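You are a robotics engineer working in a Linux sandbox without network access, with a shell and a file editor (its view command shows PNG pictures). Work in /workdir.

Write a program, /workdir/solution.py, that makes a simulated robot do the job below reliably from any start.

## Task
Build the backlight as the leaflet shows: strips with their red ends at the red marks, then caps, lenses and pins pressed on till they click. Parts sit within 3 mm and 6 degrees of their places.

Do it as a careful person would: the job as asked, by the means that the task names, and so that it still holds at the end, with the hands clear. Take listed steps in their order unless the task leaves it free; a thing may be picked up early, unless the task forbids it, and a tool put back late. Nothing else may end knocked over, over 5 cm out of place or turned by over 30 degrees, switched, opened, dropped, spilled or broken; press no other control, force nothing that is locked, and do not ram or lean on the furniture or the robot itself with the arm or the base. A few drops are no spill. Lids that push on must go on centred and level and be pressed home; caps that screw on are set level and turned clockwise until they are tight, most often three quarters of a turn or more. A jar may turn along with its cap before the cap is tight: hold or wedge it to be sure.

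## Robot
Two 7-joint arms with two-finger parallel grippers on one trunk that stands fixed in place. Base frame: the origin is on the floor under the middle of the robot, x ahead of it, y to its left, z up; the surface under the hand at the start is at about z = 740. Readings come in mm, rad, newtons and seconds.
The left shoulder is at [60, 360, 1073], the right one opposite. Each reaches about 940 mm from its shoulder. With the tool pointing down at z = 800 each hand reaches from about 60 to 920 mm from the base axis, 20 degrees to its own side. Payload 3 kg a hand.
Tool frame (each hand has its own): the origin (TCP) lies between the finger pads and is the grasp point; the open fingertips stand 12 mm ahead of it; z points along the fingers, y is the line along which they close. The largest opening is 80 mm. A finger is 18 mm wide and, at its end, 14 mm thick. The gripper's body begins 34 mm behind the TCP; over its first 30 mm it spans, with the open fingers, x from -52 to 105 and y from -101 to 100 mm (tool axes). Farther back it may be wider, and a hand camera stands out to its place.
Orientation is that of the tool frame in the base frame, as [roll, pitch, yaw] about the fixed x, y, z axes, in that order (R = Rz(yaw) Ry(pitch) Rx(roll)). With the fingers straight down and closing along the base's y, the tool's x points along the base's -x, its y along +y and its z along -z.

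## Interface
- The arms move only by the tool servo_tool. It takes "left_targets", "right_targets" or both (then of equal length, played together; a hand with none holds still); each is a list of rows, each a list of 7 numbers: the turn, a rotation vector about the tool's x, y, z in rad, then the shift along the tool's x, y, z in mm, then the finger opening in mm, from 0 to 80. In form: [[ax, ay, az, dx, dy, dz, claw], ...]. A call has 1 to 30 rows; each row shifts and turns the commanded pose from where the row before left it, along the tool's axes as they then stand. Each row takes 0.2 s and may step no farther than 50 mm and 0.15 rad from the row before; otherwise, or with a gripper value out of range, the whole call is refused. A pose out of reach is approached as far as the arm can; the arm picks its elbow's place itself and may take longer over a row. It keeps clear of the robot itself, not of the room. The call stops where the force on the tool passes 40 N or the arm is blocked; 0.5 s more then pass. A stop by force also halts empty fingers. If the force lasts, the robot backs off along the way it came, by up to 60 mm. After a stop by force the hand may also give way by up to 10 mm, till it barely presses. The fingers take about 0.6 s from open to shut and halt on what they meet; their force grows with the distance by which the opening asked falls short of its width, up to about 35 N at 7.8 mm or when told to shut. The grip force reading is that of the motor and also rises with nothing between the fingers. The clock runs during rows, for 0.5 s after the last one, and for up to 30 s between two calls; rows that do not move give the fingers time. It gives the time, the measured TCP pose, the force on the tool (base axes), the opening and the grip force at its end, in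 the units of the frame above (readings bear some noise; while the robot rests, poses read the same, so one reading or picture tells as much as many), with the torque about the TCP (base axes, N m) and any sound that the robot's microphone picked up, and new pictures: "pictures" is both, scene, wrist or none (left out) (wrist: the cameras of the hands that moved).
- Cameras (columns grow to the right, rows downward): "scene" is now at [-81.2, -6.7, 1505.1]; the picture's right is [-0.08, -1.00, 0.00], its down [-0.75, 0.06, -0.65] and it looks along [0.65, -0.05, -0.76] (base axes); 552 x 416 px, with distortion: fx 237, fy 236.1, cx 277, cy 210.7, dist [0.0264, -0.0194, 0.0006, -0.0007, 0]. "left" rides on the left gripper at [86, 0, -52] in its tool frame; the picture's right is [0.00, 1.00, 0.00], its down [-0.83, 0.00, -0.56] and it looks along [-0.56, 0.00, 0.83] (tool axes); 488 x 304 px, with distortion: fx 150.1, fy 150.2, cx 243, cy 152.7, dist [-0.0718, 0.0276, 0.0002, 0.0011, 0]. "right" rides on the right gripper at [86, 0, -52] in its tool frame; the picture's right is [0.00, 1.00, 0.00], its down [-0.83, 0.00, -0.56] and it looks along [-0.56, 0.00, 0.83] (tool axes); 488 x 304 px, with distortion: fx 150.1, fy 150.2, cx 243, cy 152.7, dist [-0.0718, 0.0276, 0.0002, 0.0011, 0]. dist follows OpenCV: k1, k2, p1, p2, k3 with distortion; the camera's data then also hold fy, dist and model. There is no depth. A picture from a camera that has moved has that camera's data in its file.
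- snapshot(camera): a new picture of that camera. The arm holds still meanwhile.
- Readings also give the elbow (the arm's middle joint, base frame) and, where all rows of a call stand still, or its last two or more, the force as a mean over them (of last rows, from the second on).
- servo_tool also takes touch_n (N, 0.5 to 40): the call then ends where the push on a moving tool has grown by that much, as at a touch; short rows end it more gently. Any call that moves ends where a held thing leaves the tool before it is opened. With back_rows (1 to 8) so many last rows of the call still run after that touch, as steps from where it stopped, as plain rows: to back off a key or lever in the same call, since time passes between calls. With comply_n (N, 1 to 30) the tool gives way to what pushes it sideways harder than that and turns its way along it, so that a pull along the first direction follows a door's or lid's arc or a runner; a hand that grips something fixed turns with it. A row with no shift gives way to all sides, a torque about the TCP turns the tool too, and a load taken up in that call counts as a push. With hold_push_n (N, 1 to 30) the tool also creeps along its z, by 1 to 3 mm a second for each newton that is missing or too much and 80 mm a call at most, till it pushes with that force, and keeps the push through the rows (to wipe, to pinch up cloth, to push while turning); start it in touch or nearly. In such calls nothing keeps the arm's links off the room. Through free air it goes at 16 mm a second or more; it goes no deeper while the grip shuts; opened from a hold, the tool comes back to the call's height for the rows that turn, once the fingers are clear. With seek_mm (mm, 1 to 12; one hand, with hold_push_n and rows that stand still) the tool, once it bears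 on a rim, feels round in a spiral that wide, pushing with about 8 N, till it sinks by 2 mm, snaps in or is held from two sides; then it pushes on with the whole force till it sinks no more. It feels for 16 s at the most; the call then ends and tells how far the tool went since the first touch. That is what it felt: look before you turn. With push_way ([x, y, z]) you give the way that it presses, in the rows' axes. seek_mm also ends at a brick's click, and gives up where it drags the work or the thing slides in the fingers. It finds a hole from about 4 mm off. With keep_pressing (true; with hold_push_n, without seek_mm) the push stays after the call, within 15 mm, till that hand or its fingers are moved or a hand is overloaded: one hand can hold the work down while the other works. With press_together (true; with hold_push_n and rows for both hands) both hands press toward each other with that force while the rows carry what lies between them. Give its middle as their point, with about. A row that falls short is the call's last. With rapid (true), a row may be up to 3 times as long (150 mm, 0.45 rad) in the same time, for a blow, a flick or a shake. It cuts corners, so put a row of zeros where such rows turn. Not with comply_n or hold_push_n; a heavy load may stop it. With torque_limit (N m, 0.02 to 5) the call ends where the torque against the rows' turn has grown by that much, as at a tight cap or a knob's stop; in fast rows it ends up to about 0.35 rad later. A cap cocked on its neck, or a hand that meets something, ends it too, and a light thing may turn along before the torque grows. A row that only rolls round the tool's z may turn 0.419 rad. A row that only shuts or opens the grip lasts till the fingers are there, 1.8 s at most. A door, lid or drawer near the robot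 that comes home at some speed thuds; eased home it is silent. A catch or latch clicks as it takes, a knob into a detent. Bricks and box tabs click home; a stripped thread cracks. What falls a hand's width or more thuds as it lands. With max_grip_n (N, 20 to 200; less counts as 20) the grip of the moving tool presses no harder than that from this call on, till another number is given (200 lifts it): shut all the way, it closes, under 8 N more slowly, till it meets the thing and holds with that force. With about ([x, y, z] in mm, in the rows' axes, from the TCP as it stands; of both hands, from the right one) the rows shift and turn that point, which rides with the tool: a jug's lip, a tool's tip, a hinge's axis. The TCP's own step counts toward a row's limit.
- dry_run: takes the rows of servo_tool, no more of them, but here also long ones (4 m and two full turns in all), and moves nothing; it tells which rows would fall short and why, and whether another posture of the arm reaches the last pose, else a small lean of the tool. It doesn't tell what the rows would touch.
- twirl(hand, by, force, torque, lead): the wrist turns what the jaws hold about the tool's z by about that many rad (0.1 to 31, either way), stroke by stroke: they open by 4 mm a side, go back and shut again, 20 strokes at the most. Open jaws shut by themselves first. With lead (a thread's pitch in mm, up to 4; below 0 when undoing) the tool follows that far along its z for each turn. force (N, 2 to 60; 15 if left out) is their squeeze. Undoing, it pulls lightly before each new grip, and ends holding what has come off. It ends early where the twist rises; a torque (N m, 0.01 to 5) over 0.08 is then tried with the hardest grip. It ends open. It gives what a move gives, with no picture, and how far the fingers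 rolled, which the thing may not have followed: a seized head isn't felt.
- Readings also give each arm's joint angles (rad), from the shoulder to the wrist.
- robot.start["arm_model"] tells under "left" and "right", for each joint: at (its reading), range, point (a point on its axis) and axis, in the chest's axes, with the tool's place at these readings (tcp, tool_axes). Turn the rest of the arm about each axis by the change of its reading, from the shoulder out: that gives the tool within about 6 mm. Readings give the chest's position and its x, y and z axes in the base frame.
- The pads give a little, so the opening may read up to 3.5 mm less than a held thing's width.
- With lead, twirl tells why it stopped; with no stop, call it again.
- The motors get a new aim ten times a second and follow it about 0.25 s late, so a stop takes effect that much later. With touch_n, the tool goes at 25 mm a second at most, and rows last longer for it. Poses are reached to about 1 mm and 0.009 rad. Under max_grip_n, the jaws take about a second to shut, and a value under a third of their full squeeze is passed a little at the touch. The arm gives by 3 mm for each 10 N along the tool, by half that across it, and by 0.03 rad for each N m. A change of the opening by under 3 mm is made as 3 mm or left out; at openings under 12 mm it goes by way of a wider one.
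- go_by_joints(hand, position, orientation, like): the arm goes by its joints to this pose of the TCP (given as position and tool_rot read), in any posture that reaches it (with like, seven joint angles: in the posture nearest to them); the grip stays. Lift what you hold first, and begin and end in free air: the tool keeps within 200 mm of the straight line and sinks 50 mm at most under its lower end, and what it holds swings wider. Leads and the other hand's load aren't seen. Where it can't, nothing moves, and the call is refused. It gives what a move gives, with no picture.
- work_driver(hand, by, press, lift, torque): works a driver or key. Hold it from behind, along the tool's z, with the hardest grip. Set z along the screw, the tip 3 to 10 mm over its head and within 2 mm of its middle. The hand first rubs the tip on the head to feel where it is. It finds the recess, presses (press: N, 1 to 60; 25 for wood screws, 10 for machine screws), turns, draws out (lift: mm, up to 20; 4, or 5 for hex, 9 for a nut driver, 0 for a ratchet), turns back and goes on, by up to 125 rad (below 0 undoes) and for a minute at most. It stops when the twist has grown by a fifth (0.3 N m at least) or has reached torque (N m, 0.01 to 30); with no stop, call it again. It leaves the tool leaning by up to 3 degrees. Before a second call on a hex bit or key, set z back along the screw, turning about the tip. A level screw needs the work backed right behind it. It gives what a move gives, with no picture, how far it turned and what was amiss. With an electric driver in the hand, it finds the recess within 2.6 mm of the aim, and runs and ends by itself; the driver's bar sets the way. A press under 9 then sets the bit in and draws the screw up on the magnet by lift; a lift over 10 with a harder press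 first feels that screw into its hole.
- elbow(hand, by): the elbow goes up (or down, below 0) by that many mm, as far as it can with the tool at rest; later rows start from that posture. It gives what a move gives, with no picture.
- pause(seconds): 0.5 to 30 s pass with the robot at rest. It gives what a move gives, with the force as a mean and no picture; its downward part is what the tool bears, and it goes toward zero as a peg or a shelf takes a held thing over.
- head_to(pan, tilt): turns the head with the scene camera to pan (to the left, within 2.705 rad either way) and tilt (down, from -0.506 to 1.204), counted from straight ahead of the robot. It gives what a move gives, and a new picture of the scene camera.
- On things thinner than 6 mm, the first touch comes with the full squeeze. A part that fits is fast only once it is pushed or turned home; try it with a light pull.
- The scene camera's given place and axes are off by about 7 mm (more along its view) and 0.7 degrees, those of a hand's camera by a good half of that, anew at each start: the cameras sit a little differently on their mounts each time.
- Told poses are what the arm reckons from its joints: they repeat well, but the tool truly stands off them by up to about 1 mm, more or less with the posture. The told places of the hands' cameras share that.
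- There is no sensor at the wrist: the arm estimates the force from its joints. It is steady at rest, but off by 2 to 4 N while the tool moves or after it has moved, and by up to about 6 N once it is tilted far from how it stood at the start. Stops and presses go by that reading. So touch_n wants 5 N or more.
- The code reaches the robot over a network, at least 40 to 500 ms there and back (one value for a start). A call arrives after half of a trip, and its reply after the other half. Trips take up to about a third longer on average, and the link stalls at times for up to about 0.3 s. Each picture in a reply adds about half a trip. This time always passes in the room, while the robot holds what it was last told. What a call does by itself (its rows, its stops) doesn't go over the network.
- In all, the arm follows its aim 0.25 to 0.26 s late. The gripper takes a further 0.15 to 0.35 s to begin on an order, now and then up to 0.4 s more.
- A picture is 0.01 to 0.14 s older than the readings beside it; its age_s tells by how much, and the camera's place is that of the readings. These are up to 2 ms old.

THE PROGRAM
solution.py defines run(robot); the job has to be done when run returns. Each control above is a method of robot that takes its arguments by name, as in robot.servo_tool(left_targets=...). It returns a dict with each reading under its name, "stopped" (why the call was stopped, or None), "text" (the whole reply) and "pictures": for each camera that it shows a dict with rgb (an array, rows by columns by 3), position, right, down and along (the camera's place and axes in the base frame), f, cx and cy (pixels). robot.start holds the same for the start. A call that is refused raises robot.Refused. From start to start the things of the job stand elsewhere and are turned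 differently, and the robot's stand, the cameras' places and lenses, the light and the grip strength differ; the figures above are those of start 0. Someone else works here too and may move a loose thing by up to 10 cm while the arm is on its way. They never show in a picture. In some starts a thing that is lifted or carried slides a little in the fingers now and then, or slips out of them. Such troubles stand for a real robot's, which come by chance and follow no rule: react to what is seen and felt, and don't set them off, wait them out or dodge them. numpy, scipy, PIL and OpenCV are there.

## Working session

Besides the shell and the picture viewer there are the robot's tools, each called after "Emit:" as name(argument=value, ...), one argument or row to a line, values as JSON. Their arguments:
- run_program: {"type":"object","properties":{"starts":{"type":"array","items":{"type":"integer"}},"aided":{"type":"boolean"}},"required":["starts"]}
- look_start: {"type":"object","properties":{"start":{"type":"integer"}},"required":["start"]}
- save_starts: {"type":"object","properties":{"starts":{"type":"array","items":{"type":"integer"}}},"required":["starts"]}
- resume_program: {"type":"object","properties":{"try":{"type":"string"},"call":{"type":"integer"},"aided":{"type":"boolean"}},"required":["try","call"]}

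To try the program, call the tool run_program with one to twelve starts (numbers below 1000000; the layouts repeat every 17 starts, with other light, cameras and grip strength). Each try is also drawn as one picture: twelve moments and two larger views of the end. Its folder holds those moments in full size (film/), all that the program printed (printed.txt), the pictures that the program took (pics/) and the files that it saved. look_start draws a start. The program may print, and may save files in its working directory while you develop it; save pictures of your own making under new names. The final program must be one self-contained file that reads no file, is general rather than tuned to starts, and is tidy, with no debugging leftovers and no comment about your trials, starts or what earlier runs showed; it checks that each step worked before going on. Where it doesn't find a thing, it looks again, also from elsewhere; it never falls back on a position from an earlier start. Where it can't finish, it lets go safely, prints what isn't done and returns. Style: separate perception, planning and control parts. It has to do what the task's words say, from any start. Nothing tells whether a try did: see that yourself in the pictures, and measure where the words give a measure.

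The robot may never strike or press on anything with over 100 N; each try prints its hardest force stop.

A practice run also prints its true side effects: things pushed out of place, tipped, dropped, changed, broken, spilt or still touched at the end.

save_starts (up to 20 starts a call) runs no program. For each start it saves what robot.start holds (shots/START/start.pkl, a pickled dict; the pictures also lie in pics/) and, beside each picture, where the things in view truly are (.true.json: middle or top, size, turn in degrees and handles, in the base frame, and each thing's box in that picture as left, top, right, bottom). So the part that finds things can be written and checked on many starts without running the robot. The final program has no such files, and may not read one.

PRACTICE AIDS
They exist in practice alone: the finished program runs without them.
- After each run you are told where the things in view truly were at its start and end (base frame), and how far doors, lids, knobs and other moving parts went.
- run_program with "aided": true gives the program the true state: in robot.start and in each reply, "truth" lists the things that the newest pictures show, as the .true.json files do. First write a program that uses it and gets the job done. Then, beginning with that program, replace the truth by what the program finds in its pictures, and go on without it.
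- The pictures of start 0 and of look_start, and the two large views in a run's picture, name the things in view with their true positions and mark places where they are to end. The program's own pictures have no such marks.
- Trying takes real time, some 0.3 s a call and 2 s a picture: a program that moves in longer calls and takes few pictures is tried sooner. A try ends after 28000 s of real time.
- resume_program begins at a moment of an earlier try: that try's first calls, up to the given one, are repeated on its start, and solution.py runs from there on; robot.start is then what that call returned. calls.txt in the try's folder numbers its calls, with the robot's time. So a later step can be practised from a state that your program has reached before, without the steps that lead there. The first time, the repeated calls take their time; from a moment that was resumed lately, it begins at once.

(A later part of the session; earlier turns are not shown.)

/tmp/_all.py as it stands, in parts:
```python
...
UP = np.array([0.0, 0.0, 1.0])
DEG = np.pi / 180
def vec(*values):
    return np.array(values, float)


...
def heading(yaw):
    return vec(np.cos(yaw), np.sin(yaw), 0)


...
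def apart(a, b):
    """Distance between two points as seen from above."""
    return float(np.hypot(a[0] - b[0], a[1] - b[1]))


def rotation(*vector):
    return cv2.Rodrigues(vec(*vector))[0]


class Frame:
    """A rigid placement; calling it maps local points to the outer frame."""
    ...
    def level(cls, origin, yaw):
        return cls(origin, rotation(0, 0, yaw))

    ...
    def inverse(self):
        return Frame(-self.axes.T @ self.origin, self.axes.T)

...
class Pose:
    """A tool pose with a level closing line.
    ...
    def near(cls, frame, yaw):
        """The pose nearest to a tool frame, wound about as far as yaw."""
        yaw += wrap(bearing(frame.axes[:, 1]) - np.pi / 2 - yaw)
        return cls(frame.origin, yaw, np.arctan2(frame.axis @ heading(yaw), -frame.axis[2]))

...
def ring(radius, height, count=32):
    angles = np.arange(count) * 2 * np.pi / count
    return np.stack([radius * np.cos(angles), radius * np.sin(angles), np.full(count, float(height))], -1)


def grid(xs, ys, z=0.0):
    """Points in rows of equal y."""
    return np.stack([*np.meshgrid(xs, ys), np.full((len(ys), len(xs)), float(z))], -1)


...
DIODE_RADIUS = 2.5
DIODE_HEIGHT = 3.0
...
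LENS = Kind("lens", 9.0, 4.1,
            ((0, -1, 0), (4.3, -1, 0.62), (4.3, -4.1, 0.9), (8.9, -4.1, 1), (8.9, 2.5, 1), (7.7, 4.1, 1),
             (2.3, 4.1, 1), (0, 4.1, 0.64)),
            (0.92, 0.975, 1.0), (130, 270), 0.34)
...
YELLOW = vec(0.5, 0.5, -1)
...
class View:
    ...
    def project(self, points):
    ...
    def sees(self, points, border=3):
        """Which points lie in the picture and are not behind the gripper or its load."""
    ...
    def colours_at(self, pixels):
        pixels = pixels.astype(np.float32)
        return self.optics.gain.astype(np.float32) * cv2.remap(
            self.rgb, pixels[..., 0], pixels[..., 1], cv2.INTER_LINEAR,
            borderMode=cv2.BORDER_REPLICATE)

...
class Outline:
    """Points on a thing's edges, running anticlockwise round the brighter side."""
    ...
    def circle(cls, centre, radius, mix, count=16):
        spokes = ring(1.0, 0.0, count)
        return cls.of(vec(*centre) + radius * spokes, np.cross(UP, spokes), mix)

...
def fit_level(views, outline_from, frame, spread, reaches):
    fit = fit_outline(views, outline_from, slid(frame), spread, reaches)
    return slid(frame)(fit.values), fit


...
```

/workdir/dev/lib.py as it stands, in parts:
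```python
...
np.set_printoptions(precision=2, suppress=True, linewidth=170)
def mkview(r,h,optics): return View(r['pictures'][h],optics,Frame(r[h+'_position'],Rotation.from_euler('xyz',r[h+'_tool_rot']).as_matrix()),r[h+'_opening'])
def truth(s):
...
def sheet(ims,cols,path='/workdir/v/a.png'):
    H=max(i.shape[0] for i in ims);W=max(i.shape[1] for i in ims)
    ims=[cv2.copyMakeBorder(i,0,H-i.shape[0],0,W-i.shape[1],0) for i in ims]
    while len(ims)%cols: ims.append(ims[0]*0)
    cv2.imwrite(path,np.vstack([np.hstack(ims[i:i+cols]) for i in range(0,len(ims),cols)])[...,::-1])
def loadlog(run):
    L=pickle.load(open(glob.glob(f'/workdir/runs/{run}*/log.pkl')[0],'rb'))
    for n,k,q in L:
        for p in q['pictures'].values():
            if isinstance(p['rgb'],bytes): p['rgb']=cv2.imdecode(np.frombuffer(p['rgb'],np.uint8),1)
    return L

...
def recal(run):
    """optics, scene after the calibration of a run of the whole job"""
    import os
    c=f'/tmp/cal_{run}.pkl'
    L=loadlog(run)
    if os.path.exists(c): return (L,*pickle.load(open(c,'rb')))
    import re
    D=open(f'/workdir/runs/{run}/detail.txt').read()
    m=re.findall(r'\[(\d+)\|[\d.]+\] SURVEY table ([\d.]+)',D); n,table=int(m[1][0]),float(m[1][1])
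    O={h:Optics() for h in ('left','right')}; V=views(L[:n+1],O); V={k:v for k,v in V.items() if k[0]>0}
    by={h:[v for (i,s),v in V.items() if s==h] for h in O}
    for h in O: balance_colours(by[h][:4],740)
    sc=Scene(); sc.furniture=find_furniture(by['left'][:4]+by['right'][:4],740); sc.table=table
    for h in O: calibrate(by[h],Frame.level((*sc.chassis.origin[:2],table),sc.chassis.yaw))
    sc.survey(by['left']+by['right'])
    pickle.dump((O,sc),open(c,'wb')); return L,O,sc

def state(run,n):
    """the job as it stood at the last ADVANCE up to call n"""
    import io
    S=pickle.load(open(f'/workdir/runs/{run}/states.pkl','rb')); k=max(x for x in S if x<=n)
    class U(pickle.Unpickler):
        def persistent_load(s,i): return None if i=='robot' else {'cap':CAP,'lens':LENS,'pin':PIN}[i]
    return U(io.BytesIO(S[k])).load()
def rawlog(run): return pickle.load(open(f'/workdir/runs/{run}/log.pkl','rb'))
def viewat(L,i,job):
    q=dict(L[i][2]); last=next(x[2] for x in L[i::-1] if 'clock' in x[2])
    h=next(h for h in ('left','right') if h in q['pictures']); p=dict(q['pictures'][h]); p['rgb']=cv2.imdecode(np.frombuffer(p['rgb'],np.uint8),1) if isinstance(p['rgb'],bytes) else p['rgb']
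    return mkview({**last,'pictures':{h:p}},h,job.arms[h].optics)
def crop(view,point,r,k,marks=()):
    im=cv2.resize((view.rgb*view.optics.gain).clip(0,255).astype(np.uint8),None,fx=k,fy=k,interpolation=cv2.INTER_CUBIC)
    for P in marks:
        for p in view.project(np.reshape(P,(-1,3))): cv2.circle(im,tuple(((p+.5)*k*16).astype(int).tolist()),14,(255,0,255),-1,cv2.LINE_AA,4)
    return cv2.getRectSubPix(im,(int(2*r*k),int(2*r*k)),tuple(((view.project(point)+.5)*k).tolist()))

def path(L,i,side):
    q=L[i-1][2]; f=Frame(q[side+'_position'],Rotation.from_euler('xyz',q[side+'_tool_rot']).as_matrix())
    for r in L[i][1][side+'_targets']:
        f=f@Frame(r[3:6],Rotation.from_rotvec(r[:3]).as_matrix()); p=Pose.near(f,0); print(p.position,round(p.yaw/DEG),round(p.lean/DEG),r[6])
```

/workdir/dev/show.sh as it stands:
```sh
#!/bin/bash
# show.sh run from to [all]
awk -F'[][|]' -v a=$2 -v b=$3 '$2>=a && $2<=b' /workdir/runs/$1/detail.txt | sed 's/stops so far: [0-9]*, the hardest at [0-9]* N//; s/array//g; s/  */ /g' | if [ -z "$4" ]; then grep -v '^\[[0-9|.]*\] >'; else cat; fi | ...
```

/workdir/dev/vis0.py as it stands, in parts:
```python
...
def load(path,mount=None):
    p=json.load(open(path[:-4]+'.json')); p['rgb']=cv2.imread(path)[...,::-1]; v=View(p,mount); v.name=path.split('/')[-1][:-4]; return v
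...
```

```bash
cd /workdir; cat src/b4_scene.py
```

```text
# =============================================================================
# Perception: what is known to be where
# =============================================================================

class Relief:
    """The height of some things on the table, on a grid of 1 mm."""

    CORNER, SIZE = vec(100, -900), (1100, 1800)

    def __init__(self, table, pieces):
        """Each convex piece counts as high as its highest point."""
        self.table = table
        self.heights = np.full(self.SIZE[::-1], table, np.float32)
        self.widened = {}
        for points in sorted(pieces, key=lambda piece: piece[:, 2].max()):
            hull = cv2.convexHull(np.round(points[:, :2] - self.CORNER).astype(np.int32))
            cv2.fillConvexPoly(self.heights, hull, max(table, float(points[:, 2].max())))

    def under(self, points, room=0):
        """The greatest height within room of each point."""
        if room not in self.widened:
            disc = cv2.getStructuringElement(cv2.MORPH_ELLIPSE if room < 8 else cv2.MORPH_RECT, (2 * room + 1,) * 2)
            self.widened[room] = cv2.dilate(self.heights, disc)
        cells = np.clip(np.round(points[..., :2] - self.CORNER), 0, vec(*self.SIZE) - 1).astype(int)
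        return self.widened[room][cells[..., 1], cells[..., 0]]

    def clears(self, points, room, headroom):
        return bool((points[:, 2] - self.under(points, room)).min() >= headroom)


@dataclass(eq=False)
class Seat:
    """A place in the chassis for a strip (kind None) or a part: where its origin belongs."""
    kind: Kind
    point: np.ndarray
    filled: bool = False

    def __str__(self):
        return f"{self.kind.name if self.kind else 'strip'} at ({self.point[0]:.0f}, {self.point[1]:.0f})"


class Scene:
    """The things on the table as last seen, and which seats are filled."""

    def __init__(self):
        self.table = NOMINAL_TABLE
        self.furniture, self.strips, self.parts = {}, [], []
        self.bare_table = self.table_edge = None
        self.seats = (
            [Seat(None, vec(0, y, LAID_STRIP_HEIGHT)) for y in RIB_ROWS]
            + [Seat(kind, vec(x, y, LAID_STRIP_HEIGHT + kind.half_height))
               for kind, xs in ((CAP, STRIP_HOLES), (LENS, DIODES)) for y in RIB_ROWS for x in xs]
            + [Seat(PIN, vec(x, y, SOCKET_HEIGHT + PIN.half_height)) for x, y in SOCKETS])

    @property
    def chassis(self):
        return self.furniture["chassis"]

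    def open_seats(self, kind):
        return [seat for seat in self.seats if seat.kind is kind and not seat.filled]

    def loose(self, kind):
        return self.strips if kind is None else [part for part in self.parts if part.kind is kind]

    def holes(self):
        """Where a pin can stand on its drum."""
        sockets = [self.chassis(seat.point) for seat in self.seats if seat.kind is PIN]
        return sockets + list(self.furniture["holder"](HOLDER_HOLES) if "holder" in self.furniture else [])

    def free_holes(self):
        return [hole for hole in self.holes() if not self.over_chassis(hole) and self.is_free(hole, PIN)]

    def is_free(self, point, kind, but=None):
        """Whether no loose part leaves too little room for one of that kind at a point."""
        return all(apart(point, part.centre) > part.kind.radius + kind.radius + 2.5
                   for part in self.parts if part is not but)

    def seat_under(self, part):
        """The open seat on which a part stands, or None."""
        return next((seat for seat in self.open_seats(part.kind)
                     if part.upright and apart(self.chassis(seat.point), part.centre) < 2.5), None)

    def forget(self, thing):
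        self.strips = [strip for strip in self.strips if strip is not thing]
        self.parts = [part for part in self.parts if part is not thing]

    def pieces(self, without=None, parts=True):
        things = [(frame, PIECES[name]) for name, frame in self.furniture.items()]
        things += [(self.chassis @ Frame(seat.point), seat.kind.pieces if seat.kind else STRIP_PIECES)
                   for seat in self.seats if seat.filled]
        things += [(strip, STRIP_PIECES) for strip in self.strips if strip is not without]
        things += [(part.frame, part.kind.pieces) for part in self.parts if parts and part is not without]
        return [frame(piece) for frame, pieces in things for piece in pieces]

    def ground(self):
        """What parts may rest on."""
        return Relief(self.table, self.pieces(parts=False))

    def survey(self, views):
        """Takes stock of everything from views that cover the table."""
        self.furniture.update(find_furniture(views, self.table))
        if "chassis" not in self.furniture:
            return
        if not any(seat.kind and seat.filled for seat in self.seats):
            self.sort_strips(find_strips(views, self.table))
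        overview = Overview(views, self.table)
        green = cv2.medianBlur((overview.votes(is_table) > 0).astype(np.uint8), 7)
        inland = cv2.erode(green, np.ones((21, 21), np.uint8), borderValue=0) > 0
        self.bare_table = overview.points[::10, ::10][inland[::10, ::10]]
        self.table_edge = cv2.convexHull(overview.points[inland][:, :2].astype(np.float32))
        unseen = [part for part in self.parts if not any(view.shows(part) for view in views)]
        self.parts = self.find_parts(views)
        self.parts += [part for part in unseen if all(apart(part.centre, other.centre) > 15 for other in self.parts)]

    def sort_strips(self, strips):
        """Tells the loose strips from those that still lie where they were laid."""
        laid = [seat for seat in self.seats if seat.kind is None and seat.filled]
        self.strips = [strip for strip in strips if all(self.strip_error(strip, seat) > 4.5 for seat in laid)]
        for seat in laid:
            seat.filled = any(self.strip_error(strip, seat) <= 4.5 for strip in strips)

    def strip_error(self, strip, seat):
        """How far a strip's holes are from the feet of a seat's studs."""
        holes = np.array([(x, 0, 0) for x in STRIP_HOLES])
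        return abs(strip(holes) - self.chassis(seat.point + holes)).max()

    def buried(self, strip):
        """Whether some other loose strip lies over a strip's place."""
        others = [other(piece) for other in self.strips if other is not strip for piece in STRIP_PIECES]
        face = strip(grid(np.arange(-STRIP_HALF[0], STRIP_HALF[0], 3), (-STRIP_HALF[1], 0, STRIP_HALF[1])))
        return bool((Relief(self.table, others).under(face) > face[..., 2] + 0.5).any())

    def over_chassis(self, points, margin=0.0):
        return (abs(self.chassis.inverse()(points)[..., :2]) < vec(*CHASSIS_HALF) + margin).all(-1)

    def inland(self, point):
        """How far a point lies from the table's edge."""
        return cv2.pointPolygonTest(self.table_edge, point[:2].tolist(), True) + 40

    def spots(self, view, ground):
        """Guesses at the blue and the pale parts in one view."""
        leaflet = [self.furniture["leaflet"](piece * (1, 1.1, 1)) for piece in PIECES["leaflet"]
                   if "leaflet" in self.furniture]
        pale = [self.chassis(slab(CHASSIS_HALF, WALL_HEIGHT))] + [
            strip(slab(vec(*STRIP_HALF) + 3, PLUG_HEIGHT)) for strip in self.strips]
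        rays = view.rays
        heights = self.table + vec(0.5, 5, 10, 15, 19, 25, 60, 120, 190, 250)
        samples = np.array([view.at_height(rays, height) for height in heights if height < view.camera.origin[2]])
        free = view.sees(samples[0], border=1)
        for kind, test, screens in ((CAP, is_blue, leaflet), (LENS, is_pale, leaflet + pale)):
            screened = (Relief(self.table, screens).under(samples, 2) > samples[..., 2]).any(0)
            for ray, pixels in view.blobs(test, rays, free & ~screened):
                path = view.at_height(ray, self.table + np.arange(40.0, 3, -1)[:, None])
                centre = path[np.argmax(path[:, 2] <= ground.under(path) + 5.5)]
                area = pixels * (np.linalg.norm(centre - view.camera.origin) / view.focal[0]) ** 2
                if pixels > 3 and 35 < area < 1500 and self.inland(centre) > 5:
                    yield Part(kind, centre)

    def strays(self, view):
        """Guesses at pale parts that have fallen into the chassis, as far as a view looks down into it."""
        eye = view.camera.origin
        if not self.open_seats(CAP) and self.over_chassis(eye, eye[2] - self.table):
            for spot in self.backdrop(view).spots():
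                if self.over_chassis(spot, -6) and unit(eye - spot)[2] > 0.72:
                    yield Part(LENS, spot)

    def review(self, view, centre, radius):
        """Brings the loose parts round a point up to date."""
        def covered(part):
            return apart(part.centre, centre) < radius and view.shows(part)

        found = self.find_parts([view], covered)
        self.parts = found + [part for part in self.parts if not covered(part)
                              and not any(self.shows_same(view, new, part) for new in found)]

    def find_parts(self, views, wanted=lambda guess: True):
        """The loose parts that the views show, each as told by the view that shows it best."""
        ground = self.ground()
        guesses = [(view, guess) for view in views for guess in (*self.spots(view, ground), *self.strays(view))
                   if wanted(guess)]
        guesses.sort(key=lambda pair: np.sum((pair[0].camera.origin - pair[1].centre) ** 2 * (3, 3, 1)))
        known = [Part(seat.kind, self.chassis(seat.point)) for seat in self.seats if seat.kind and seat.filled]
        parts = []
        for view, guess in guesses:
            if not any(self.shows_same(view, guess, other) for other in known + parts):
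                part = self.settle(self.identify([view], guess, 7), ground)
                if part.quality > 0.52 and not any(self.shows_same(view, part, other) for other in known + parts):
                    parts.append(part)
        return parts

    def identify(self, views, guess, scope):
        """What the views show within scope of a guess, as a sighting for each."""
        near = self.over_chassis(guess.centre, 20)
        patches = [Patch(view, guess, scope, self.backdrop(view) if near else None) for view in views]
        return best_sightings(patches, guess)

    def backdrop(self, view):
        if view.backdrop is None:
            details = CHASSIS_DETAILS + [piece + seat.point for seat in self.seats if seat.filled
                                         for piece in (seat.kind.pieces if seat.kind else STRIP_DETAILS)]
            details += [block((STRIP_HOLES[1], STRIP_HALF[0] + 1), (y - STRIP_HALF[1], y + STRIP_HALF[1]),
                              LAID_STRIP_HEIGHT, FLOOR_HEIGHT) for y in RIB_ROWS if not self.open_seats(CAP)]
            view.backdrop = Backdrop(view, self.chassis_in(view) or self.chassis, details)
        return view.backdrop

    @staticmethod
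    def shows_same(view, part, other):
        offset = np.cross(other.centre - part.centre, unit(part.centre - view.camera.origin))
        return (part.kind is CAP) == (other.kind is CAP) and np.linalg.norm(offset) < other.kind.radius + 6

    def settle(self, sightings, ground):
        """The part that the sightings show, at the height that suits what it rests on."""
        part = sightings[0].part
        centre = triangulate(sightings, part.centre[2], 5.0)
        supports = np.unique(ground.under(centre + np.vstack([ring(3, 0, 8), ring(0, 0, 1)])))
        on_its_peg = part.kind is PIN and part.upright and all(apart(hole, centre) > 7 for hole in self.holes())
        height = min(supports + (-PEG_TIP[2] if on_its_peg else part.clearance), key=lambda z: abs(z - centre[2]))
        crossing = min(a.ray @ b.ray for a in sightings for b in sightings) < np.cos(20 * DEG)
        doubt = 5.0 if crossing and abs(height - centre[2]) > 3 else 0.6
        quality = np.mean([sighting.part.quality for sighting in sightings])
        return replace(part, centre=triangulate(sightings, height, doubt), quality=quality)

    def chassis_features(self, eye):
        """The outline of all that is fixed in the chassis by now."""
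        laid = [seat.point for seat in self.seats if seat.kind is None and seat.filled]
        covers = [seat for seat in self.seats if seat.kind and seat.filled]
        bare_rows = [y for y in RIB_ROWS if all(point[1] != y for point in laid)]
        strip, rim = strip_outline(), rim_outline(eye)
        steep = unit(eye - rim.points)[:, 2] > 0.5
        outline = Outline.join([chassis_outline(eye, bare_rows), rim.where(steep)]
                               + [over_the_wall(replace(strip, points=strip.points + point), eye) for point in laid])
        for seat in covers:
            outline = outline.where(np.linalg.norm((outline.points - seat.point)[:, :2], axis=1) > 7)
        drums = [Outline.silhouette([seat.kind.drum + seat.point], eye, BLUE if seat.kind is CAP else ANY, spacing=2.5)
                 for seat in covers if seat.kind is not PIN]
        return Outline.join([outline] + [over_the_wall(drum, eye) for drum in drums])

    def agreement(self, view, chassis):
        """How well a view bears out a place of the chassis, lengthwise or crosswise, whichever is less."""
        outline = self.chassis_features(chassis.inverse()(view.camera.origin))
        visible, found, _, offsets = view.find_edges(chassis(outline.points), outline, chassis.axes, 2)
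        hits, lengthwise = found & (abs(offsets) < 0.9), abs(outline.tangents[:, 0]) > 0.8
        return min(hits[some].sum() / (visible[some].sum() + 4) for some in (lengthwise, ~lengthwise))

    def chassis_in(self, view, scope=6):
        """The chassis' frame as a view shows it, or None if it is not within about scope of where it was."""
        steps = np.arange(-scope, scope + 1, 6)
        shifts = sorted(grid(steps, steps).reshape(-1, 3), key=np.linalg.norm)
        best, found = 0.42, None
        for shift in shifts:
            frame, _ = fit_level([view], self.chassis_features, self.chassis @ Frame(shift), (2, 2, 0.7, 0.01),
                                 (6, 4, 2, 2))
            agreement = self.agreement(view, frame)
            if agreement > best:
                best, found = agreement, frame
            if best > 0.55:
                break
        return found

    def track_chassis(self, view, scope=6):
        """Follows the chassis as it creeps; returns what chassis_in does."""
        frame = self.chassis_in(view, scope)
        if frame:
            self.furniture["chassis"] = Frame.level((*frame.origin[:2], self.table), frame.yaw)
        return frame

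    def shows_filled(self, view, seat):
        """Whether a seat is seen to hold its part, or None if the view can't tell."""
        if seat.kind is None:
            strip = fit_strip([view], self.chassis @ Frame(seat.point), (2, 2, 3, 0.02, 0.03, 0.01))
            return strip is not None and self.strip_error(strip, seat) < 3
        top = self.chassis(seat.point + seat.kind.half_height * UP)
        if not view.sees(top + ring(12, 0, 6)).all():
            return None
        if seat.kind is CAP:
            return is_blue(view.colours(top + ring(2.5, 0, 8))).mean() > 0.7
        if seat.kind is PIN:
            return is_beige(view.colours(top + ring(4.5, 0, 12))).mean() > 0.5
        diode = self.chassis(seat.point + (DIODE_HEIGHT - LENS.half_height) * UP)
        return is_yellow(view.colours(diode + ring(1.2, 0, 8))).mean() < 0.3
```

```bash
cd /workdir; W=200 dev/show.sh 020_start57 328 362 | grep -v 'examine\|ADVANCE' | cut -c1-190;  W=200 dev/show.sh 020_start63 303 338 | grep -v 'examine\|ADVANCE' | cut -c1-190; cat > /tmp/t2.py <<'E'
import sys; sys.path.insert(0,'/workdir/dev')
from lib import *
for run,ids in (('020_start57',(334,335,336,340,343,346,350,358)),('020_start63',(309,310,311,315,318,319,322,334))):
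  L=rawlog(run); last=None
  for i in ids:
    q=L[i][2]; s=next((h for h in ('left','right') if h+'_targets' in L[i][1]),'left'); c=[t for t in q['truth'] if 'chassis' in t['name']][0]
    print(i,q[s+'_position'],q[s+'_opening'],[(t['name'].split()[-1],*[int(x) for x in t['centre']],int(t['yaw']),t['tilt']) for t in q['truth'] if 'lens' in t['name'] and apart(t['centre'],q[s+'_position'])<20 or 'strip' in t['name'] or t is c])
E
python3 /tmp/t2.py
```

```text
[329|669.2] SEATED 17
[331|674.7] INSPECT left lens[798.3 367.7 744.8] t0 y0 q1.00 T lens d[ 0.7 1.3 -0.8] t0 y139.0
[333|680.4] lower left (798,368,754.3 y-120 l0) over -0.5 xy [ 0.1 -0.6] yaw -0.01 F [1. 0.8 0.7] CLICK
[334|682.0] grip 16.6 [0.5 0. 9. ] seating
[335|686.5] chassis (([570.5, -8.4, 741.4]), -27.59)
[336|689.0] lower left (527,82,767.5 y-225 l0) over 2.1 xy [-0.3 -0.9] yaw 0.02 F [0.6 1.6 1.8] touch 
[342|694.2] PRESS 27 6/2@2.1 12/4@2.1 15/3@2.1 20/5@2.1 23/5@2.0 27/5@1.8 xy [-0. -1.2] op 16.6
[345|698.5] FROM ABOVE
[347|702.1] lower left (528,81,774.6 y-225 l-0) over 2.2 xy [0.4 0.3] yaw 0.0 F [0.7 1.3 2.2] touch 
[357|710.9] PRESS 45 6/3@2.1 11/4@1.9 15/4@1.8 18/5@1.8 22/5@1.8 26/4@1.7 31/6@1.7 34/4@1.7 39/6@1.6 2/3@2.1# xy [1.9 1.6] op 0.0
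[359|713.4] !! Trying again: the lens did not click.
[303|608.3] lower left (680,434,755.0 y-90 l-50) over -0.4 xy [0.3 0.1] yaw 0.03 F [-0.2 0. 2. ] CLICK
[305|610.9] SET DOWN
[306|613.7] INSPECT left lens[679. 435.9 744. ] t0 y0 q0.98 T lens d[ 1. 0.1 -0. ] t0 y100.0
[308|619.6] lower left (679,436,753.5 y-90 l0) over -0.2 xy [-0.5 0.3] yaw 0.01 F [-1.5 0.5 -1.4] CLICK
[309|621.0] grip 16.5 [-0.3 0. 9.3] seating
[310|625.7] chassis (([582.8, -0.3, 741. ]), -17.75)
[311|627.9] lower left (525,81,767.5 y-210 l0) over 1.4 xy [ 0.5 -1. ] yaw -0.42 F [-1.5 0.2 0.7] touch 
[319|634.3] PRESS 27 5/3@1.3 9/3@1.3 14/3@1.3 18/2@1.2 22/3@0.9 23/2@0.0 27/1@-0.4 26/3@-2.2 xy [ 1.6 -1.4] op 16.6
[322|638.3] FROM ABOVE
[324|641.8] lower left (526,80,774.2 y-211 l-0) over 2.1 xy [-0.3 -0.5] yaw -0.0 F [-0.3 -2.1 -0.6] touch 
[333|649.1] PRESS 45 5/2@1.8 10/3@1.7 14/5@1.6 19/4@1.4 21/3@1.4 26/5@1.3 30/4@1.3 35/6@1.2 2/0@1.7# xy [ 0.4 -0.9] op 0.0
[335|651.6] !! Trying again: the lens did not click.
334 [798.6, 367.0, 753.9] 16.6 [('chassis', 572, -7, 750, -27, 0), ('strip', 600, 46, 755, -27, 0), ('strip', 572, -8, 755, -27, 0), ('strip', 544, -61, 755, -27, 0), ('lens', 799, 369, 744, 139, 0)]
335 [528.8, 82.3, 789.1] 16.6 [('chassis', 572, -7, 750, -27, 0), ('strip', 600, 46, 755, -27, 0), ('strip', 572, -8, 755, -27, 0), ('strip', 544, -61, 755, -27, 0), ('lens', 530, 81, 779, 34, 0)]
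336 [526.7, 81.3, 769.6] 16.6 [('chassis', 572, -7, 750, -27, 0), ('strip', 600, 46, 755, -27, 0), ('strip', 572, -8, 755, -27, 0), ('strip', 544, -61, 755, -27, 0), ('lens', 528, 81, 759, 34, 0)]
340 [527.1, 81.0, 769.6] 16.6 [('chassis', 572, -7, 750, -27, 0), ('strip', 600, 46, 755, -27, 0), ('strip', 572, -8, 755, -27, 0), ('strip', 544, -61, 755, -27, 0), ('lens', 528, 81, 759, 33, 1)]
343 [527.2, 81.1, 769.3] 16.6 [('chassis', 572, -7, 750, -27, 0), ('strip', 600, 46, 755, -27, 0), ('strip', 572, -8, 755, -27, 0), ('strip', 544, -61, 755, -27, 0), ('lens', 528, 81, 759, 33, 2)]
346 [527.5, 80.9, 796.8] 0.0 [('chassis', 572, -7, 750, -27, 0), ('strip', 600, 46, 755, -27, 0), ('strip', 572, -8, 755, -27, 0), ('strip', 544, -61, 755, -27, 0), ('lens', 528, 80, 759, 33, 8)]
350 [528.5, 81.6, 776.4] 0.0 [('chassis', 572, -7, 750, -27, 0), ('strip', 600, 46, 755, -28, 0), ('strip', 572, -8, 755, -27, 0), ('strip', 544, -61, 755, -27, 0), ('lens', 528, 80, 759, 33, 2)]
358 [529.5, 82.1, 776.6] 0.2 [('chassis', 572, -7, 750, -27, 0), ('strip', 599, 46, 755, -27, 0), ('strip', 572, -8, 755, -27, 0), ('strip', 544, -61, 755, -27, 0), ('lens', 527, 80, 759, 33, 5)]
309 [678.6, 436.2, 753.4] 16.5 [('chassis', 582, 0, 750, -18, 0), ('strip', 601, 57, 755, -18, 0), ('strip', 582, 0, 755, -18, 0), ('strip', 564, -57, 755, -18, 0), ('lens', 679, 436, 744, 101, 0)]
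310 [525.3, 81.5, 788.8] 16.5 [('chassis', 582, 0, 750, -18, 0), ('strip', 601, 57, 755, -18, 0), ('strip', 582, 0, 755, -18, 0), ('strip', 564, -57, 755, -18, 0)]
311 [525.7, 80.1, 768.9] 16.5 [('chassis', 582, 0, 750, -18, 0), ('strip', 601, 57, 755, -18, 0), ('strip', 582, 0, 755, -18, 0), ('strip', 564, -57, 755, -18, 0)]
315 [525.8, 80.1, 768.7] 16.5 [('chassis', 582, 0, 750, -18, 0), ('strip', 601, 57, 755, -18, 0), ('strip', 582, 0, 755, -18, 0), ('strip', 564, -57, 755, -18, 0)]
318 [526.8, 79.9, 767.1] 16.5 [('chassis', 582, 0, 750, -18, 0), ('strip', 601, 57, 755, -18, 0), ('strip', 582, 0, 755, -18, 0), ('strip', 564, -57, 755, -18, 0)]
319 [526.8, 79.7, 765.3] 16.6 [('chassis', 582, 0, 750, -18, 0), ('strip', 601, 57, 755, -18, 0), ('strip', 582, 0, 755, -18, 0), ('strip', 564, -57, 755, -18, 0)]
322 [526.6, 80.2, 794.9] 26.6 [('chassis', 582, 0, 750, -18, 0), ('strip', 601, 57, 755, -18, 0), ('strip', 582, 0, 755, -18, 0), ('strip', 564, -57, 755, -18, 0)]
334 [526.3, 80.0, 776.3] 0.1 [('chassis', 582, 0, 750, -18, 0), ('strip', 601, 56, 755, -18, 0), ('strip', 582, 0, 755, -18, 0), ('strip', 564, -57, 755, -18, 0)]
```

```bash
cd /workdir; cat src/b1_view.py
```

```text
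# =============================================================================
# Perception: pictures and outline fitting
# =============================================================================

# Colour mixes in which the inside of an outline is brighter than its outside.
BRIGHT = vec(1, 1, 1) / 3
DARK = -BRIGHT
PALE = vec(1, 0, 0)
RED = vec(1, -0.5, -0.5)
BLUE = vec(-0.5, -0.5, 1)
YELLOW = vec(0.5, 0.5, -1)
NOT_GREEN = vec(2, -1.8, 0)
# Stands for an outline whose inside may differ from its outside in any way.
ANY = np.zeros(3)

TABLE_COLOUR = vec(70, 105, 97)


def colour_test(reds, blues, greens=(0, 999)):
    """A test for colours whose red and blue, as shares of green, and whose green lie in those ranges."""
    def test(rgb):
        red, green, blue = np.moveaxis(rgb + 2, -1, 0)
        return ((reds[0] * green < red) & (red < reds[1] * green) & (blues[0] * green < blue)
                & (blue < blues[1] * green) & (greens[0] < green) & (green < greens[1]))
    return test


is_table = colour_test((0.5, 0.79), (0.8, 1.06), (35, 170))
is_neutral = colour_test((0.82, 1.12), (0.8, 1.15), (62, 999))
is_pale = colour_test((0.82, 1.12), (0.78, 1.15), (125, 999))
is_beige = colour_test((0.95, 1.15), (0.72, 0.94), (50, 999))
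is_black = colour_test((0.8, 1.3), (0.9, 1.4), (0, 66))
is_wood = colour_test((1.08, 1.7), (0.35, 0.86))
is_blue = colour_test((0, 1.0), (1.35, 99), (20, 999))
is_red = colour_test((1.9, 99), (0.6, 2.0), (15, 999))
is_yellow = colour_test((1.02, 1.6), (0, 0.7), (70, 999))


@dataclass
class Optics:
    """What has been learnt about one camera: its mount error and colour cast."""
    mount: Frame = field(default_factory=Frame)
    gain: np.ndarray = field(default_factory=lambda: np.ones(3))
    calibrated: bool = False

    @property
    def doubt(self):
        """How far off the gripper may seem to be."""
        return 1.0 if self.calibrated else 5.0


class View:
    """One picture of a hand camera, with the tool's pose and the points of its load at that moment."""

    def __init__(self, picture, optics, tool, opening, load=()):
        self.rgb = np.asarray(picture["rgb"], np.float32)
        self.optics, self.tool = optics, tool
        self.gripper_boxes = [*finger_boxes(opening), PALM_BOX]
        self.load_boxes = [(load.min(0), load.max(0))] if len(load) else []
        left, _, right = np.linalg.svd(
            np.array([picture["right"], picture["down"], picture["along"]], float).T)
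        self.told = Frame(picture["position"], left @ right)
        self.focal = vec(picture["f"], picture.get("fy", picture["f"]))
        self.centre = vec(picture["cx"], picture["cy"])
        self.distortion = np.asarray(picture.get("dist", np.zeros(5)), float)
        self.backdrop = None

    @property
    def camera(self):
        return self.told @ self.optics.mount

    @property
    def of_load(self):
        """The same view for looking at the load instead of past it."""
        view = copy.copy(self)
        view.load_boxes = []
        return view

    def project(self, points):
        local = self.camera.inverse()(points)
        depth = np.maximum(local[..., 2], 1.0)
        x, y = local[..., 0] / depth, local[..., 1] / depth
        k1, k2, p1, p2, k3 = self.distortion
        r2 = x * x + y * y
        bulge = 1 + r2 * (k1 + r2 * (k2 + r2 * k3))
        bent = np.stack([x * bulge + 2 * p1 * x * y + p2 * (r2 + 2 * x * x),
                         y * bulge + p1 * (r2 + 2 * y * y) + 2 * p2 * x * y], -1)
        return np.clip(bent * self.focal + self.centre, -1e4, 1e4)

    def sees(self, points, border=3):
        """Which points lie in the picture and are not behind the gripper or its load."""
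        pixels = self.project(points)
        size = vec(*self.rgb.shape[1::-1])
        seen = ((pixels > border) & (pixels < size - 1 - border)).all(-1)
        to_tool = self.tool.inverse()
        eye = to_tool(self.camera.origin)
        step = 1 / (to_tool(np.asarray(points, float)[seen]) - eye + 1e-9)
        free = np.ones(len(step), bool)
        for low, high in self.gripper_boxes + self.load_boxes:
            a = (low - self.optics.doubt - eye) * step
            b = (high + self.optics.doubt - eye) * step
            enter, leave = np.minimum(a, b).max(-1), np.maximum(a, b).min(-1)
            free &= (enter > leave) | (enter > 1) | (leave < 0)
        seen[seen] = free
        return seen

    def shows(self, part):
        return self.sees(part.centre + ring(12, 0, 6)).all() and unit(self.camera.origin - part.centre)[2] > 0.5

    def overlooks(self, part, ground):
        """Whether the line of sight to a part is steep enough and passes over all that stands before it."""
        ray = unit(self.camera.origin - part.centre)
        return ray[2] > 0.3 and ground.clears(part.centre + np.arange(8, 60, 2)[:, None] * ray, 0, 1.5)

    @property
    def rays(self):
        """The direction of every pixel."""
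        height, width, _ = self.rgb.shape
        flat = (grid(range(width), range(height))[..., :2] - self.centre) / self.focal
        flat = cv2.undistortPoints(flat.reshape(-1, 1, 2), np.eye(3), self.distortion).reshape(height, width, 2)
        return unit(np.dstack([flat, np.ones((height, width))]) @ self.camera.axes.T)

    def at_height(self, rays, height):
        eye = self.camera.origin
        return eye + rays * (height - eye[2]) / np.minimum(rays[..., 2:], -0.01)

    def blobs(self, test, rays, allowed=True):
        """The mean ray and the number of pixels of each region that passes a colour test."""
        mask = test(self.rgb * self.optics.gain) & allowed & (rays[..., 2] < -0.45)
        count, labels = cv2.connectedComponents(mask.astype(np.uint8))
        sums = np.stack([np.bincount(labels[mask], rays[mask][:, k], count) for k in range(3)], -1)
        return list(zip(unit(sums), np.bincount(labels[mask], minlength=count)))[1:]

    def colours_at(self, pixels):
        pixels = pixels.astype(np.float32)
        return self.optics.gain.astype(np.float32) * cv2.remap(
            self.rgb, pixels[..., 0], pixels[..., 1], cv2.INTER_LINEAR,
            borderMode=cv2.BORDER_REPLICATE)

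    def colours(self, points):
        """The colours of those points that can be seen."""
        points = np.asarray(points, float).reshape(-1, 3)
        points = points[self.sees(points)]
        return self.colours_at(self.project(points)[None])[0] if len(points) else np.zeros((0, 3))

    def find_edges(self, points, outline, axes, reach):
        """Searches across an outline for the steepest fall in its colour mix.

        Returns which points are visible, at which an edge was found, the
        outward normals in the picture and the edge's offsets along them.
        """
        pixels = self.project(points)
        along = unit(self.project(points + 0.1 * outline.tangents @ axes.T) - pixels)
        normals = np.stack([-along[:, 1], along[:, 0]], -1)
        steps = np.arange(-reach - 2, reach + 2.01, 0.25)
        colours = self.colours_at(pixels[:, None] + steps[:, None] * normals[:, None])
        falls = -4 * gaussian_filter1d(colours, 2.2, axis=1, order=1)
        fall = np.where(outline.mixes.any(1)[:, None], np.einsum("nsc,nc->ns", falls, outline.mixes),
                        np.hypot(falls @ BRIGHT * 0.7, falls @ YELLOW * 1.5))
        inner = fall[:, 8:-8]
        peaks = (inner >= fall[:, 7:-9]) & (inner >= fall[:, 9:-7])
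        favour = 1 - 0.4 * (steps[8:-8] / reach) ** 2
        best = np.where(peaks, inner * favour, -1).argmax(1)
        index = np.arange(len(points))
        before, peak, after = (fall[index, best + k] for k in (7, 8, 9))
        offsets = steps[best + 8] + 0.125 * (before - after) / np.minimum(before - 2 * peak + after, -1e-6)
        visible = self.sees(points)
        return visible, visible & peaks[index, best] & (peak > 4.0), normals, offsets


@dataclass
class Outline:
    """Points on a thing's edges, running anticlockwise round the brighter side."""
    points: np.ndarray
    tangents: np.ndarray
    mixes: np.ndarray

    @classmethod
    def of(cls, points, tangents, mix):
        return cls(points, unit(tangents), np.tile(mix, (len(points), 1)))

    @classmethod
    def join(cls, outlines):
        return cls(*(np.concatenate(column) for column in zip(*(vars(o).values() for o in outlines))))

    @classmethod
    def line(cls, start, end, mix, spacing=3.0, trim=0.0):
        start, end = vec(*start), vec(*end)
        length = np.linalg.norm(end - start)
        shares = np.linspace(trim, length - trim, max(2, round((length - 2 * trim) / spacing) + 1)) / length
        return cls.of(start + shares[:, None] * (end - start), np.tile(end - start, (len(shares), 1)), mix)

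    @classmethod
    def rectangle(cls, xs, ys, z, mix, spacing=3.0, trim=2.0):
        corners = [(xs[0], ys[0], z), (xs[1], ys[0], z), (xs[1], ys[1], z), (xs[0], ys[1], z)]
        return cls.join([cls.line(a, b, mix, spacing, trim)
                         for a, b in zip(corners, corners[1:] + corners[:1])])

    @classmethod
    def circle(cls, centre, radius, mix, count=16):
        spokes = ring(1.0, 0.0, count)
        return cls.of(vec(*centre) + radius * spokes, np.cross(UP, spokes), mix)

    @classmethod
    def silhouette(cls, pieces, eye, mix, spacing=1.5):
        """The outer contour of a union of convex point sets, as seen from eye."""
        ahead = unit(np.concatenate(pieces).mean(0) - eye)
        right = unit(np.cross(ahead, vec(0.36, 0.48, 0.8) if abs(ahead[2]) < 0.4 else vec(1, 0, 0)))
        basis = np.stack([right, np.cross(right, ahead)], -1)

        def flat(points):
            return (100 * (points - eye) @ basis / ((points - eye) @ ahead)[:, None]).astype(np.float32)

        hulls = [piece[cv2.convexHull(flat(piece), returnPoints=False)[:, 0]] for piece in pieces]
        outlines = []
        for hull in hulls:
            loop = np.vstack([hull, hull[:1]])
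            run = np.concatenate([[0], np.linalg.norm(np.diff(flat(loop), axis=0), axis=1).cumsum()])
            at = np.arange(0.01, run[-1], spacing)
            side = np.searchsorted(run, at) - 1
            sides = loop[side + 1] - loop[side]
            points = loop[side] + sides * ((at - run[side]) / (run[side + 1] - run[side]))[:, None]
            keep = np.ones(len(points), bool)
            for other in hulls:
                if other is not hull:
                    polygon = flat(other)
                    keep &= [cv2.pointPolygonTest(polygon, p.tolist(), True) < -0.7 for p in flat(points)]
            outlines.append(cls.of(points[keep], sides[keep], mix))
        return cls.join(outlines)

    def where(self, keep):
        return Outline(*(column[keep] for column in vars(self).values()))


@dataclass
class Fit:
    values: np.ndarray
    support: float
    count: int


def fit_outline(views, outline_from, place, spread, reaches, start=None):
    """Moves a model until its outline lies on the edges in all the views.

    outline_from(eye) gives the outline for an eye in the model's frame, and
    place(values, view) the model's frame.  spread is how far each value is
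    expected to lie from zero, reaches the search widths in pixels.  The
    result's support is the share of the visible outline that lies on an edge.
    """
    spread = np.asarray(spread, float)
    values = np.zeros(len(spread)) if start is None else np.array(start, float)
    hits = shown = 0
    for reach in reaches:
        slopes, misses, mixes, shown = [], [], [], 0
        for view in views:
            frame = place(values, view)
            outline = outline_from(frame.inverse()(view.camera.origin))
            if not len(outline.points):
                continue
            visible, found, normals, offsets = view.find_edges(frame(outline.points), outline, frame.axes, reach)
            points = outline.points[found]
            base = view.project(frame(points))
            moved = [view.project(place(values + 0.01 * step, view)(points)) for step in np.diag(spread)]
            slopes.append(100 * np.einsum("knc,nc->nk", np.array(moved) - base, normals[found]))
            misses.append(offsets[found])
            mixes.append(outline.mixes[found])
            shown += visible.sum()
        if sum(map(len, misses)) < 6:
            return Fit(values, 0.0, 0)
        misses = np.concatenate(misses)
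        # Blur makes bright things look a little larger; allow for it in each colour mix.
        groups = np.unique(np.concatenate(mixes), axis=0, return_inverse=True)[1].ravel()
        slopes = np.hstack([np.concatenate(slopes), 0.25 * np.eye(groups.max() + 1)[groups]])
        pull = np.zeros(slopes.shape[1])
        pull[:len(spread)] = values / spread
        step = np.zeros(slopes.shape[1])
        for scale in np.geomspace(reach, max(0.35, reach / 6), 5):
            weights = 1 / (1 + ((misses - slopes @ step) / scale) ** 2) / 0.5 ** 2
            weighted = slopes.T * weights
            step = np.linalg.solve(weighted @ slopes + np.eye(len(step)), weighted @ misses - pull)
        values = values + step[:len(spread)] * spread
        hits = int((abs(misses - slopes @ step) < 0.7).sum())
    return Fit(values, hits / max(shown, 1), hits)
```

```bash
cd /workdir; cat > /tmp/t4.py <<'E'
import sys; sys.path.insert(0,'/workdir/dev')
from lib import *
import os,re
def find_diode(view,point):
    pts=point+grid(np.arange(-7,7.1,.25),np.arange(-7,7.1,.25))
    if not view.sees(point+ring(6,0,8)).all(): return None
    y=view.colours_at(view.project(pts))@YELLOW
    lo,hi=np.median(y),y.max()
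    if hi-lo<25: return None
    w=np.clip(y-(lo+hi)/2,0,None)
    return (pts*w[...,None]).sum((0,1))/w.sum()
out=[];ims=[]
for run in sorted(os.listdir('/workdir/runs')):
    if not run.startswith(('019','020')): continue
    L=rawlog(run); D=open(f'/workdir/runs/{run}/detail.txt').read().split('\n'); kind=None; seat=False
    for l in D:
        if 'ADVANCE' in l: kind=l.split()[-1]; seat=False
        if ' grip ' in l: seat='seating' in l; grip=[float(x) for x in re.search(r'\[([^\[\]|]*)\] s|$',l)[1].split()] if seat else None
        if kind=='lens' and seat and ' chassis (' in l: n=int(l[1:].split('|')[0]); ch=l
        if kind=='lens' and seat and ' lower ' in l:
            seat=False; m=int(l[1:].split('|')[0]); side=l.split()[2]
            job=state(run,n); v=viewat(L,n,job)
            nums=[float(x) for x in re.findall(r'-?[\d.]+',ch.split('chassis')[1].replace('float64',''))]; C=Frame.level(nums[:3],nums[3]*DEG)
            tool=Frame(L[n][2][side+'_position'],Rotation.from_euler('xyz',L[n][2][side+'_tool_rot']).as_matrix())
            s=min((s for s in job.scene.seats if s.kind is LENS),key=lambda s:apart(C(s.point),tool(grip)))
            dA=C(s.point+(DIODE_HEIGHT-LENS.half_height)*UP)
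            dB=find_diode(v,dA)
            o=Outline.circle((0,0,0),DIODE_RADIUS,YELLOW,16)
            dC=None if dB is None else fit_level([v],lambda e:o,Frame(dB),(1,1,.01,.001),(2,2))[0].origin
            T=L[n][2]['truth']; lens=[t for t in T if 'lens' in t['name'] and np.linalg.norm(t['centre']-tool(grip))<6]
            st=[t for t in T if 'strip' in t['name'] and abs(C.inverse()(t['centre'])[1]-s.point[1])<10]
            cy=[t for t in T if 'chassis' in t['name']]
            dT=st and vec(*st[0]['centre'])+s.point[0]*heading(st[0]['yaw']*DEG+np.pi*(np.cos(st[0]['yaw']*DEG-C.yaw)<0))
            end=vec(*L[m][2][side+'_position'])
            xy=[float(x) for x in re.search(r'xy \[([^\]]*)\]',l)[1].split()]
            out.append(dict(run=run,n=n,side=side,dA=dA,dB=dB,dC=dC,dT=dT if len(st) else None,held=(vec(*lens[0]['centre'])-tool(grip)) if lens else None,xy=xy,yaw=Pose.near(tool,0).yaw,over=float(l.split('over')[1].split()[0]),tool=tool,end=end))
            if len(ims)<200: ims.append(crop(v,dA,14,5,[dA]+([] if dC is None else [dC+ring(2.5,0,8)])))
pickle.dump(out,open('/tmp/diode.pkl','wb')); sheet(ims[::3][:48],8)
E
python3 /tmp/t4.py; cat > /tmp/t5.py <<'E'
import sys; sys.path.insert(0,'/workdir/dev')
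from lib import *
O=pickle.load(open('/tmp/diode.pkl','rb')); print(len(O),sum(o['dC'] is None for o in O),sum(o['held'] is None for o in O))
G=[o for o in O if o['dC'] is not None and o['held'] is not None and o['dT'] is not None]
for name,R in (('world',lambda o:np.eye(3)),('tool',lambda o:rotation(0,0,-o['yaw']))):
  for k in ('dA','dB','dC'):
    m=np.array([R(o)@(o[k]+o['held']-o['dT']) for o in G])[:,:2]; print(name,k,'mean',m.mean(0),'sd',m.std(0),'p95',np.percentile(np.hypot(*m.T),95).round(2),np.hypot(*m.T).max().round(2))
  m=np.array([R(o)@vec(*o['xy'],0) for o in O])[:,:2]; print(name,'servo',m.mean(0),m.std(0),np.hypot(*m.T).max())
  m=np.array([R(o)@(o['dC']-o['dA']) for o in G])[:,:2]; print(name,'C-A',m.mean(0),m.std(0),np.hypot(*m.T).max())
for o in O:
    if o['over']>1.75: print(o['run'],o['n'],o['over'],'C-A',None if o['dC'] is None else (o['dC']-o['dA'])[:2],'servo',o['xy'],'missA',None if o['held'] is None or o['dT'] is None else (o['dA']+o['held']-o['dT'])[:2])
E
python3 /tmp/t5.py
```

```text
135 2 21
world dA mean [-0.42  0.12] sd [1.03 0.73] p95 2.33 4.48
world dB mean [-0.08  0.03] sd [0.82 0.7 ] p95 1.91 2.2
world dC mean [-0.1   0.02] sd [0.82 0.69] p95 1.86 2.2
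world servo [ 0.36 -0.11] [0.36 0.37] 1.5297058540778354
world C-A [ 0.31 -0.09] [0.68 0.3 ] 3.632461195359867
tool dA mean [-0.05  0.13] sd [0.99 0.89] p95 2.33 4.48
tool dB mean [0.02 0.08] sd [0.84 0.69] p95 1.91 2.2
tool dC mean [-0.04  0.08] sd [0.83 0.68] p95 1.86 2.2
tool servo [ 0.05 -0.06] [0.43 0.46] 1.5297058540778354
tool C-A [ 0.01 -0.05] [0.66 0.46] 3.6324611953598667
020_start57 270 2.0 C-A [ 0.41 -0.3 ] servo [0.4, -0.6] missA [ 0.23 -0.9 ]
020_start57 335 2.1 C-A [0.62 0.21] servo [-0.3, -0.9] missA [-0.5  -1.43]
020_start66 189 1.9 C-A [0.66 0.28] servo [-0.0, -0.0] missA [-0.51 -0.28]
020_start66 281 1.9 C-A [0.44 0.06] servo [0.2, 0.1] missA [ 0.21 -0.06]
020_start68 220 1.9 C-A [2.52 0.28] servo [-0.0, -0.4] missA [-3.54 -0.49]
020_start68 280 2.2 C-A [ 0.65 -0.29] servo [-0.2, -0.4] missA [-0.86  1.27]
020_start68 305 1.9 C-A [3.56 0.71] servo [-0.0, -0.1] missA [-3.02  1.22]
020_start68 351 1.8 C-A [-0.    0.28] servo [0.8, 0.1] missA [-0.4   0.04]
020_start68 389 2.2 C-A [2.78 0.38] servo [0.3, -0.1] missA None
020_start68 646 9.7 C-A None servo [0.8, -0.3] missA [-3.12 -0.51]
020_start68 758 2.1 C-A [2.9  0.31] servo [0.4, -0.3] missA [-4.46 -0.36]
```

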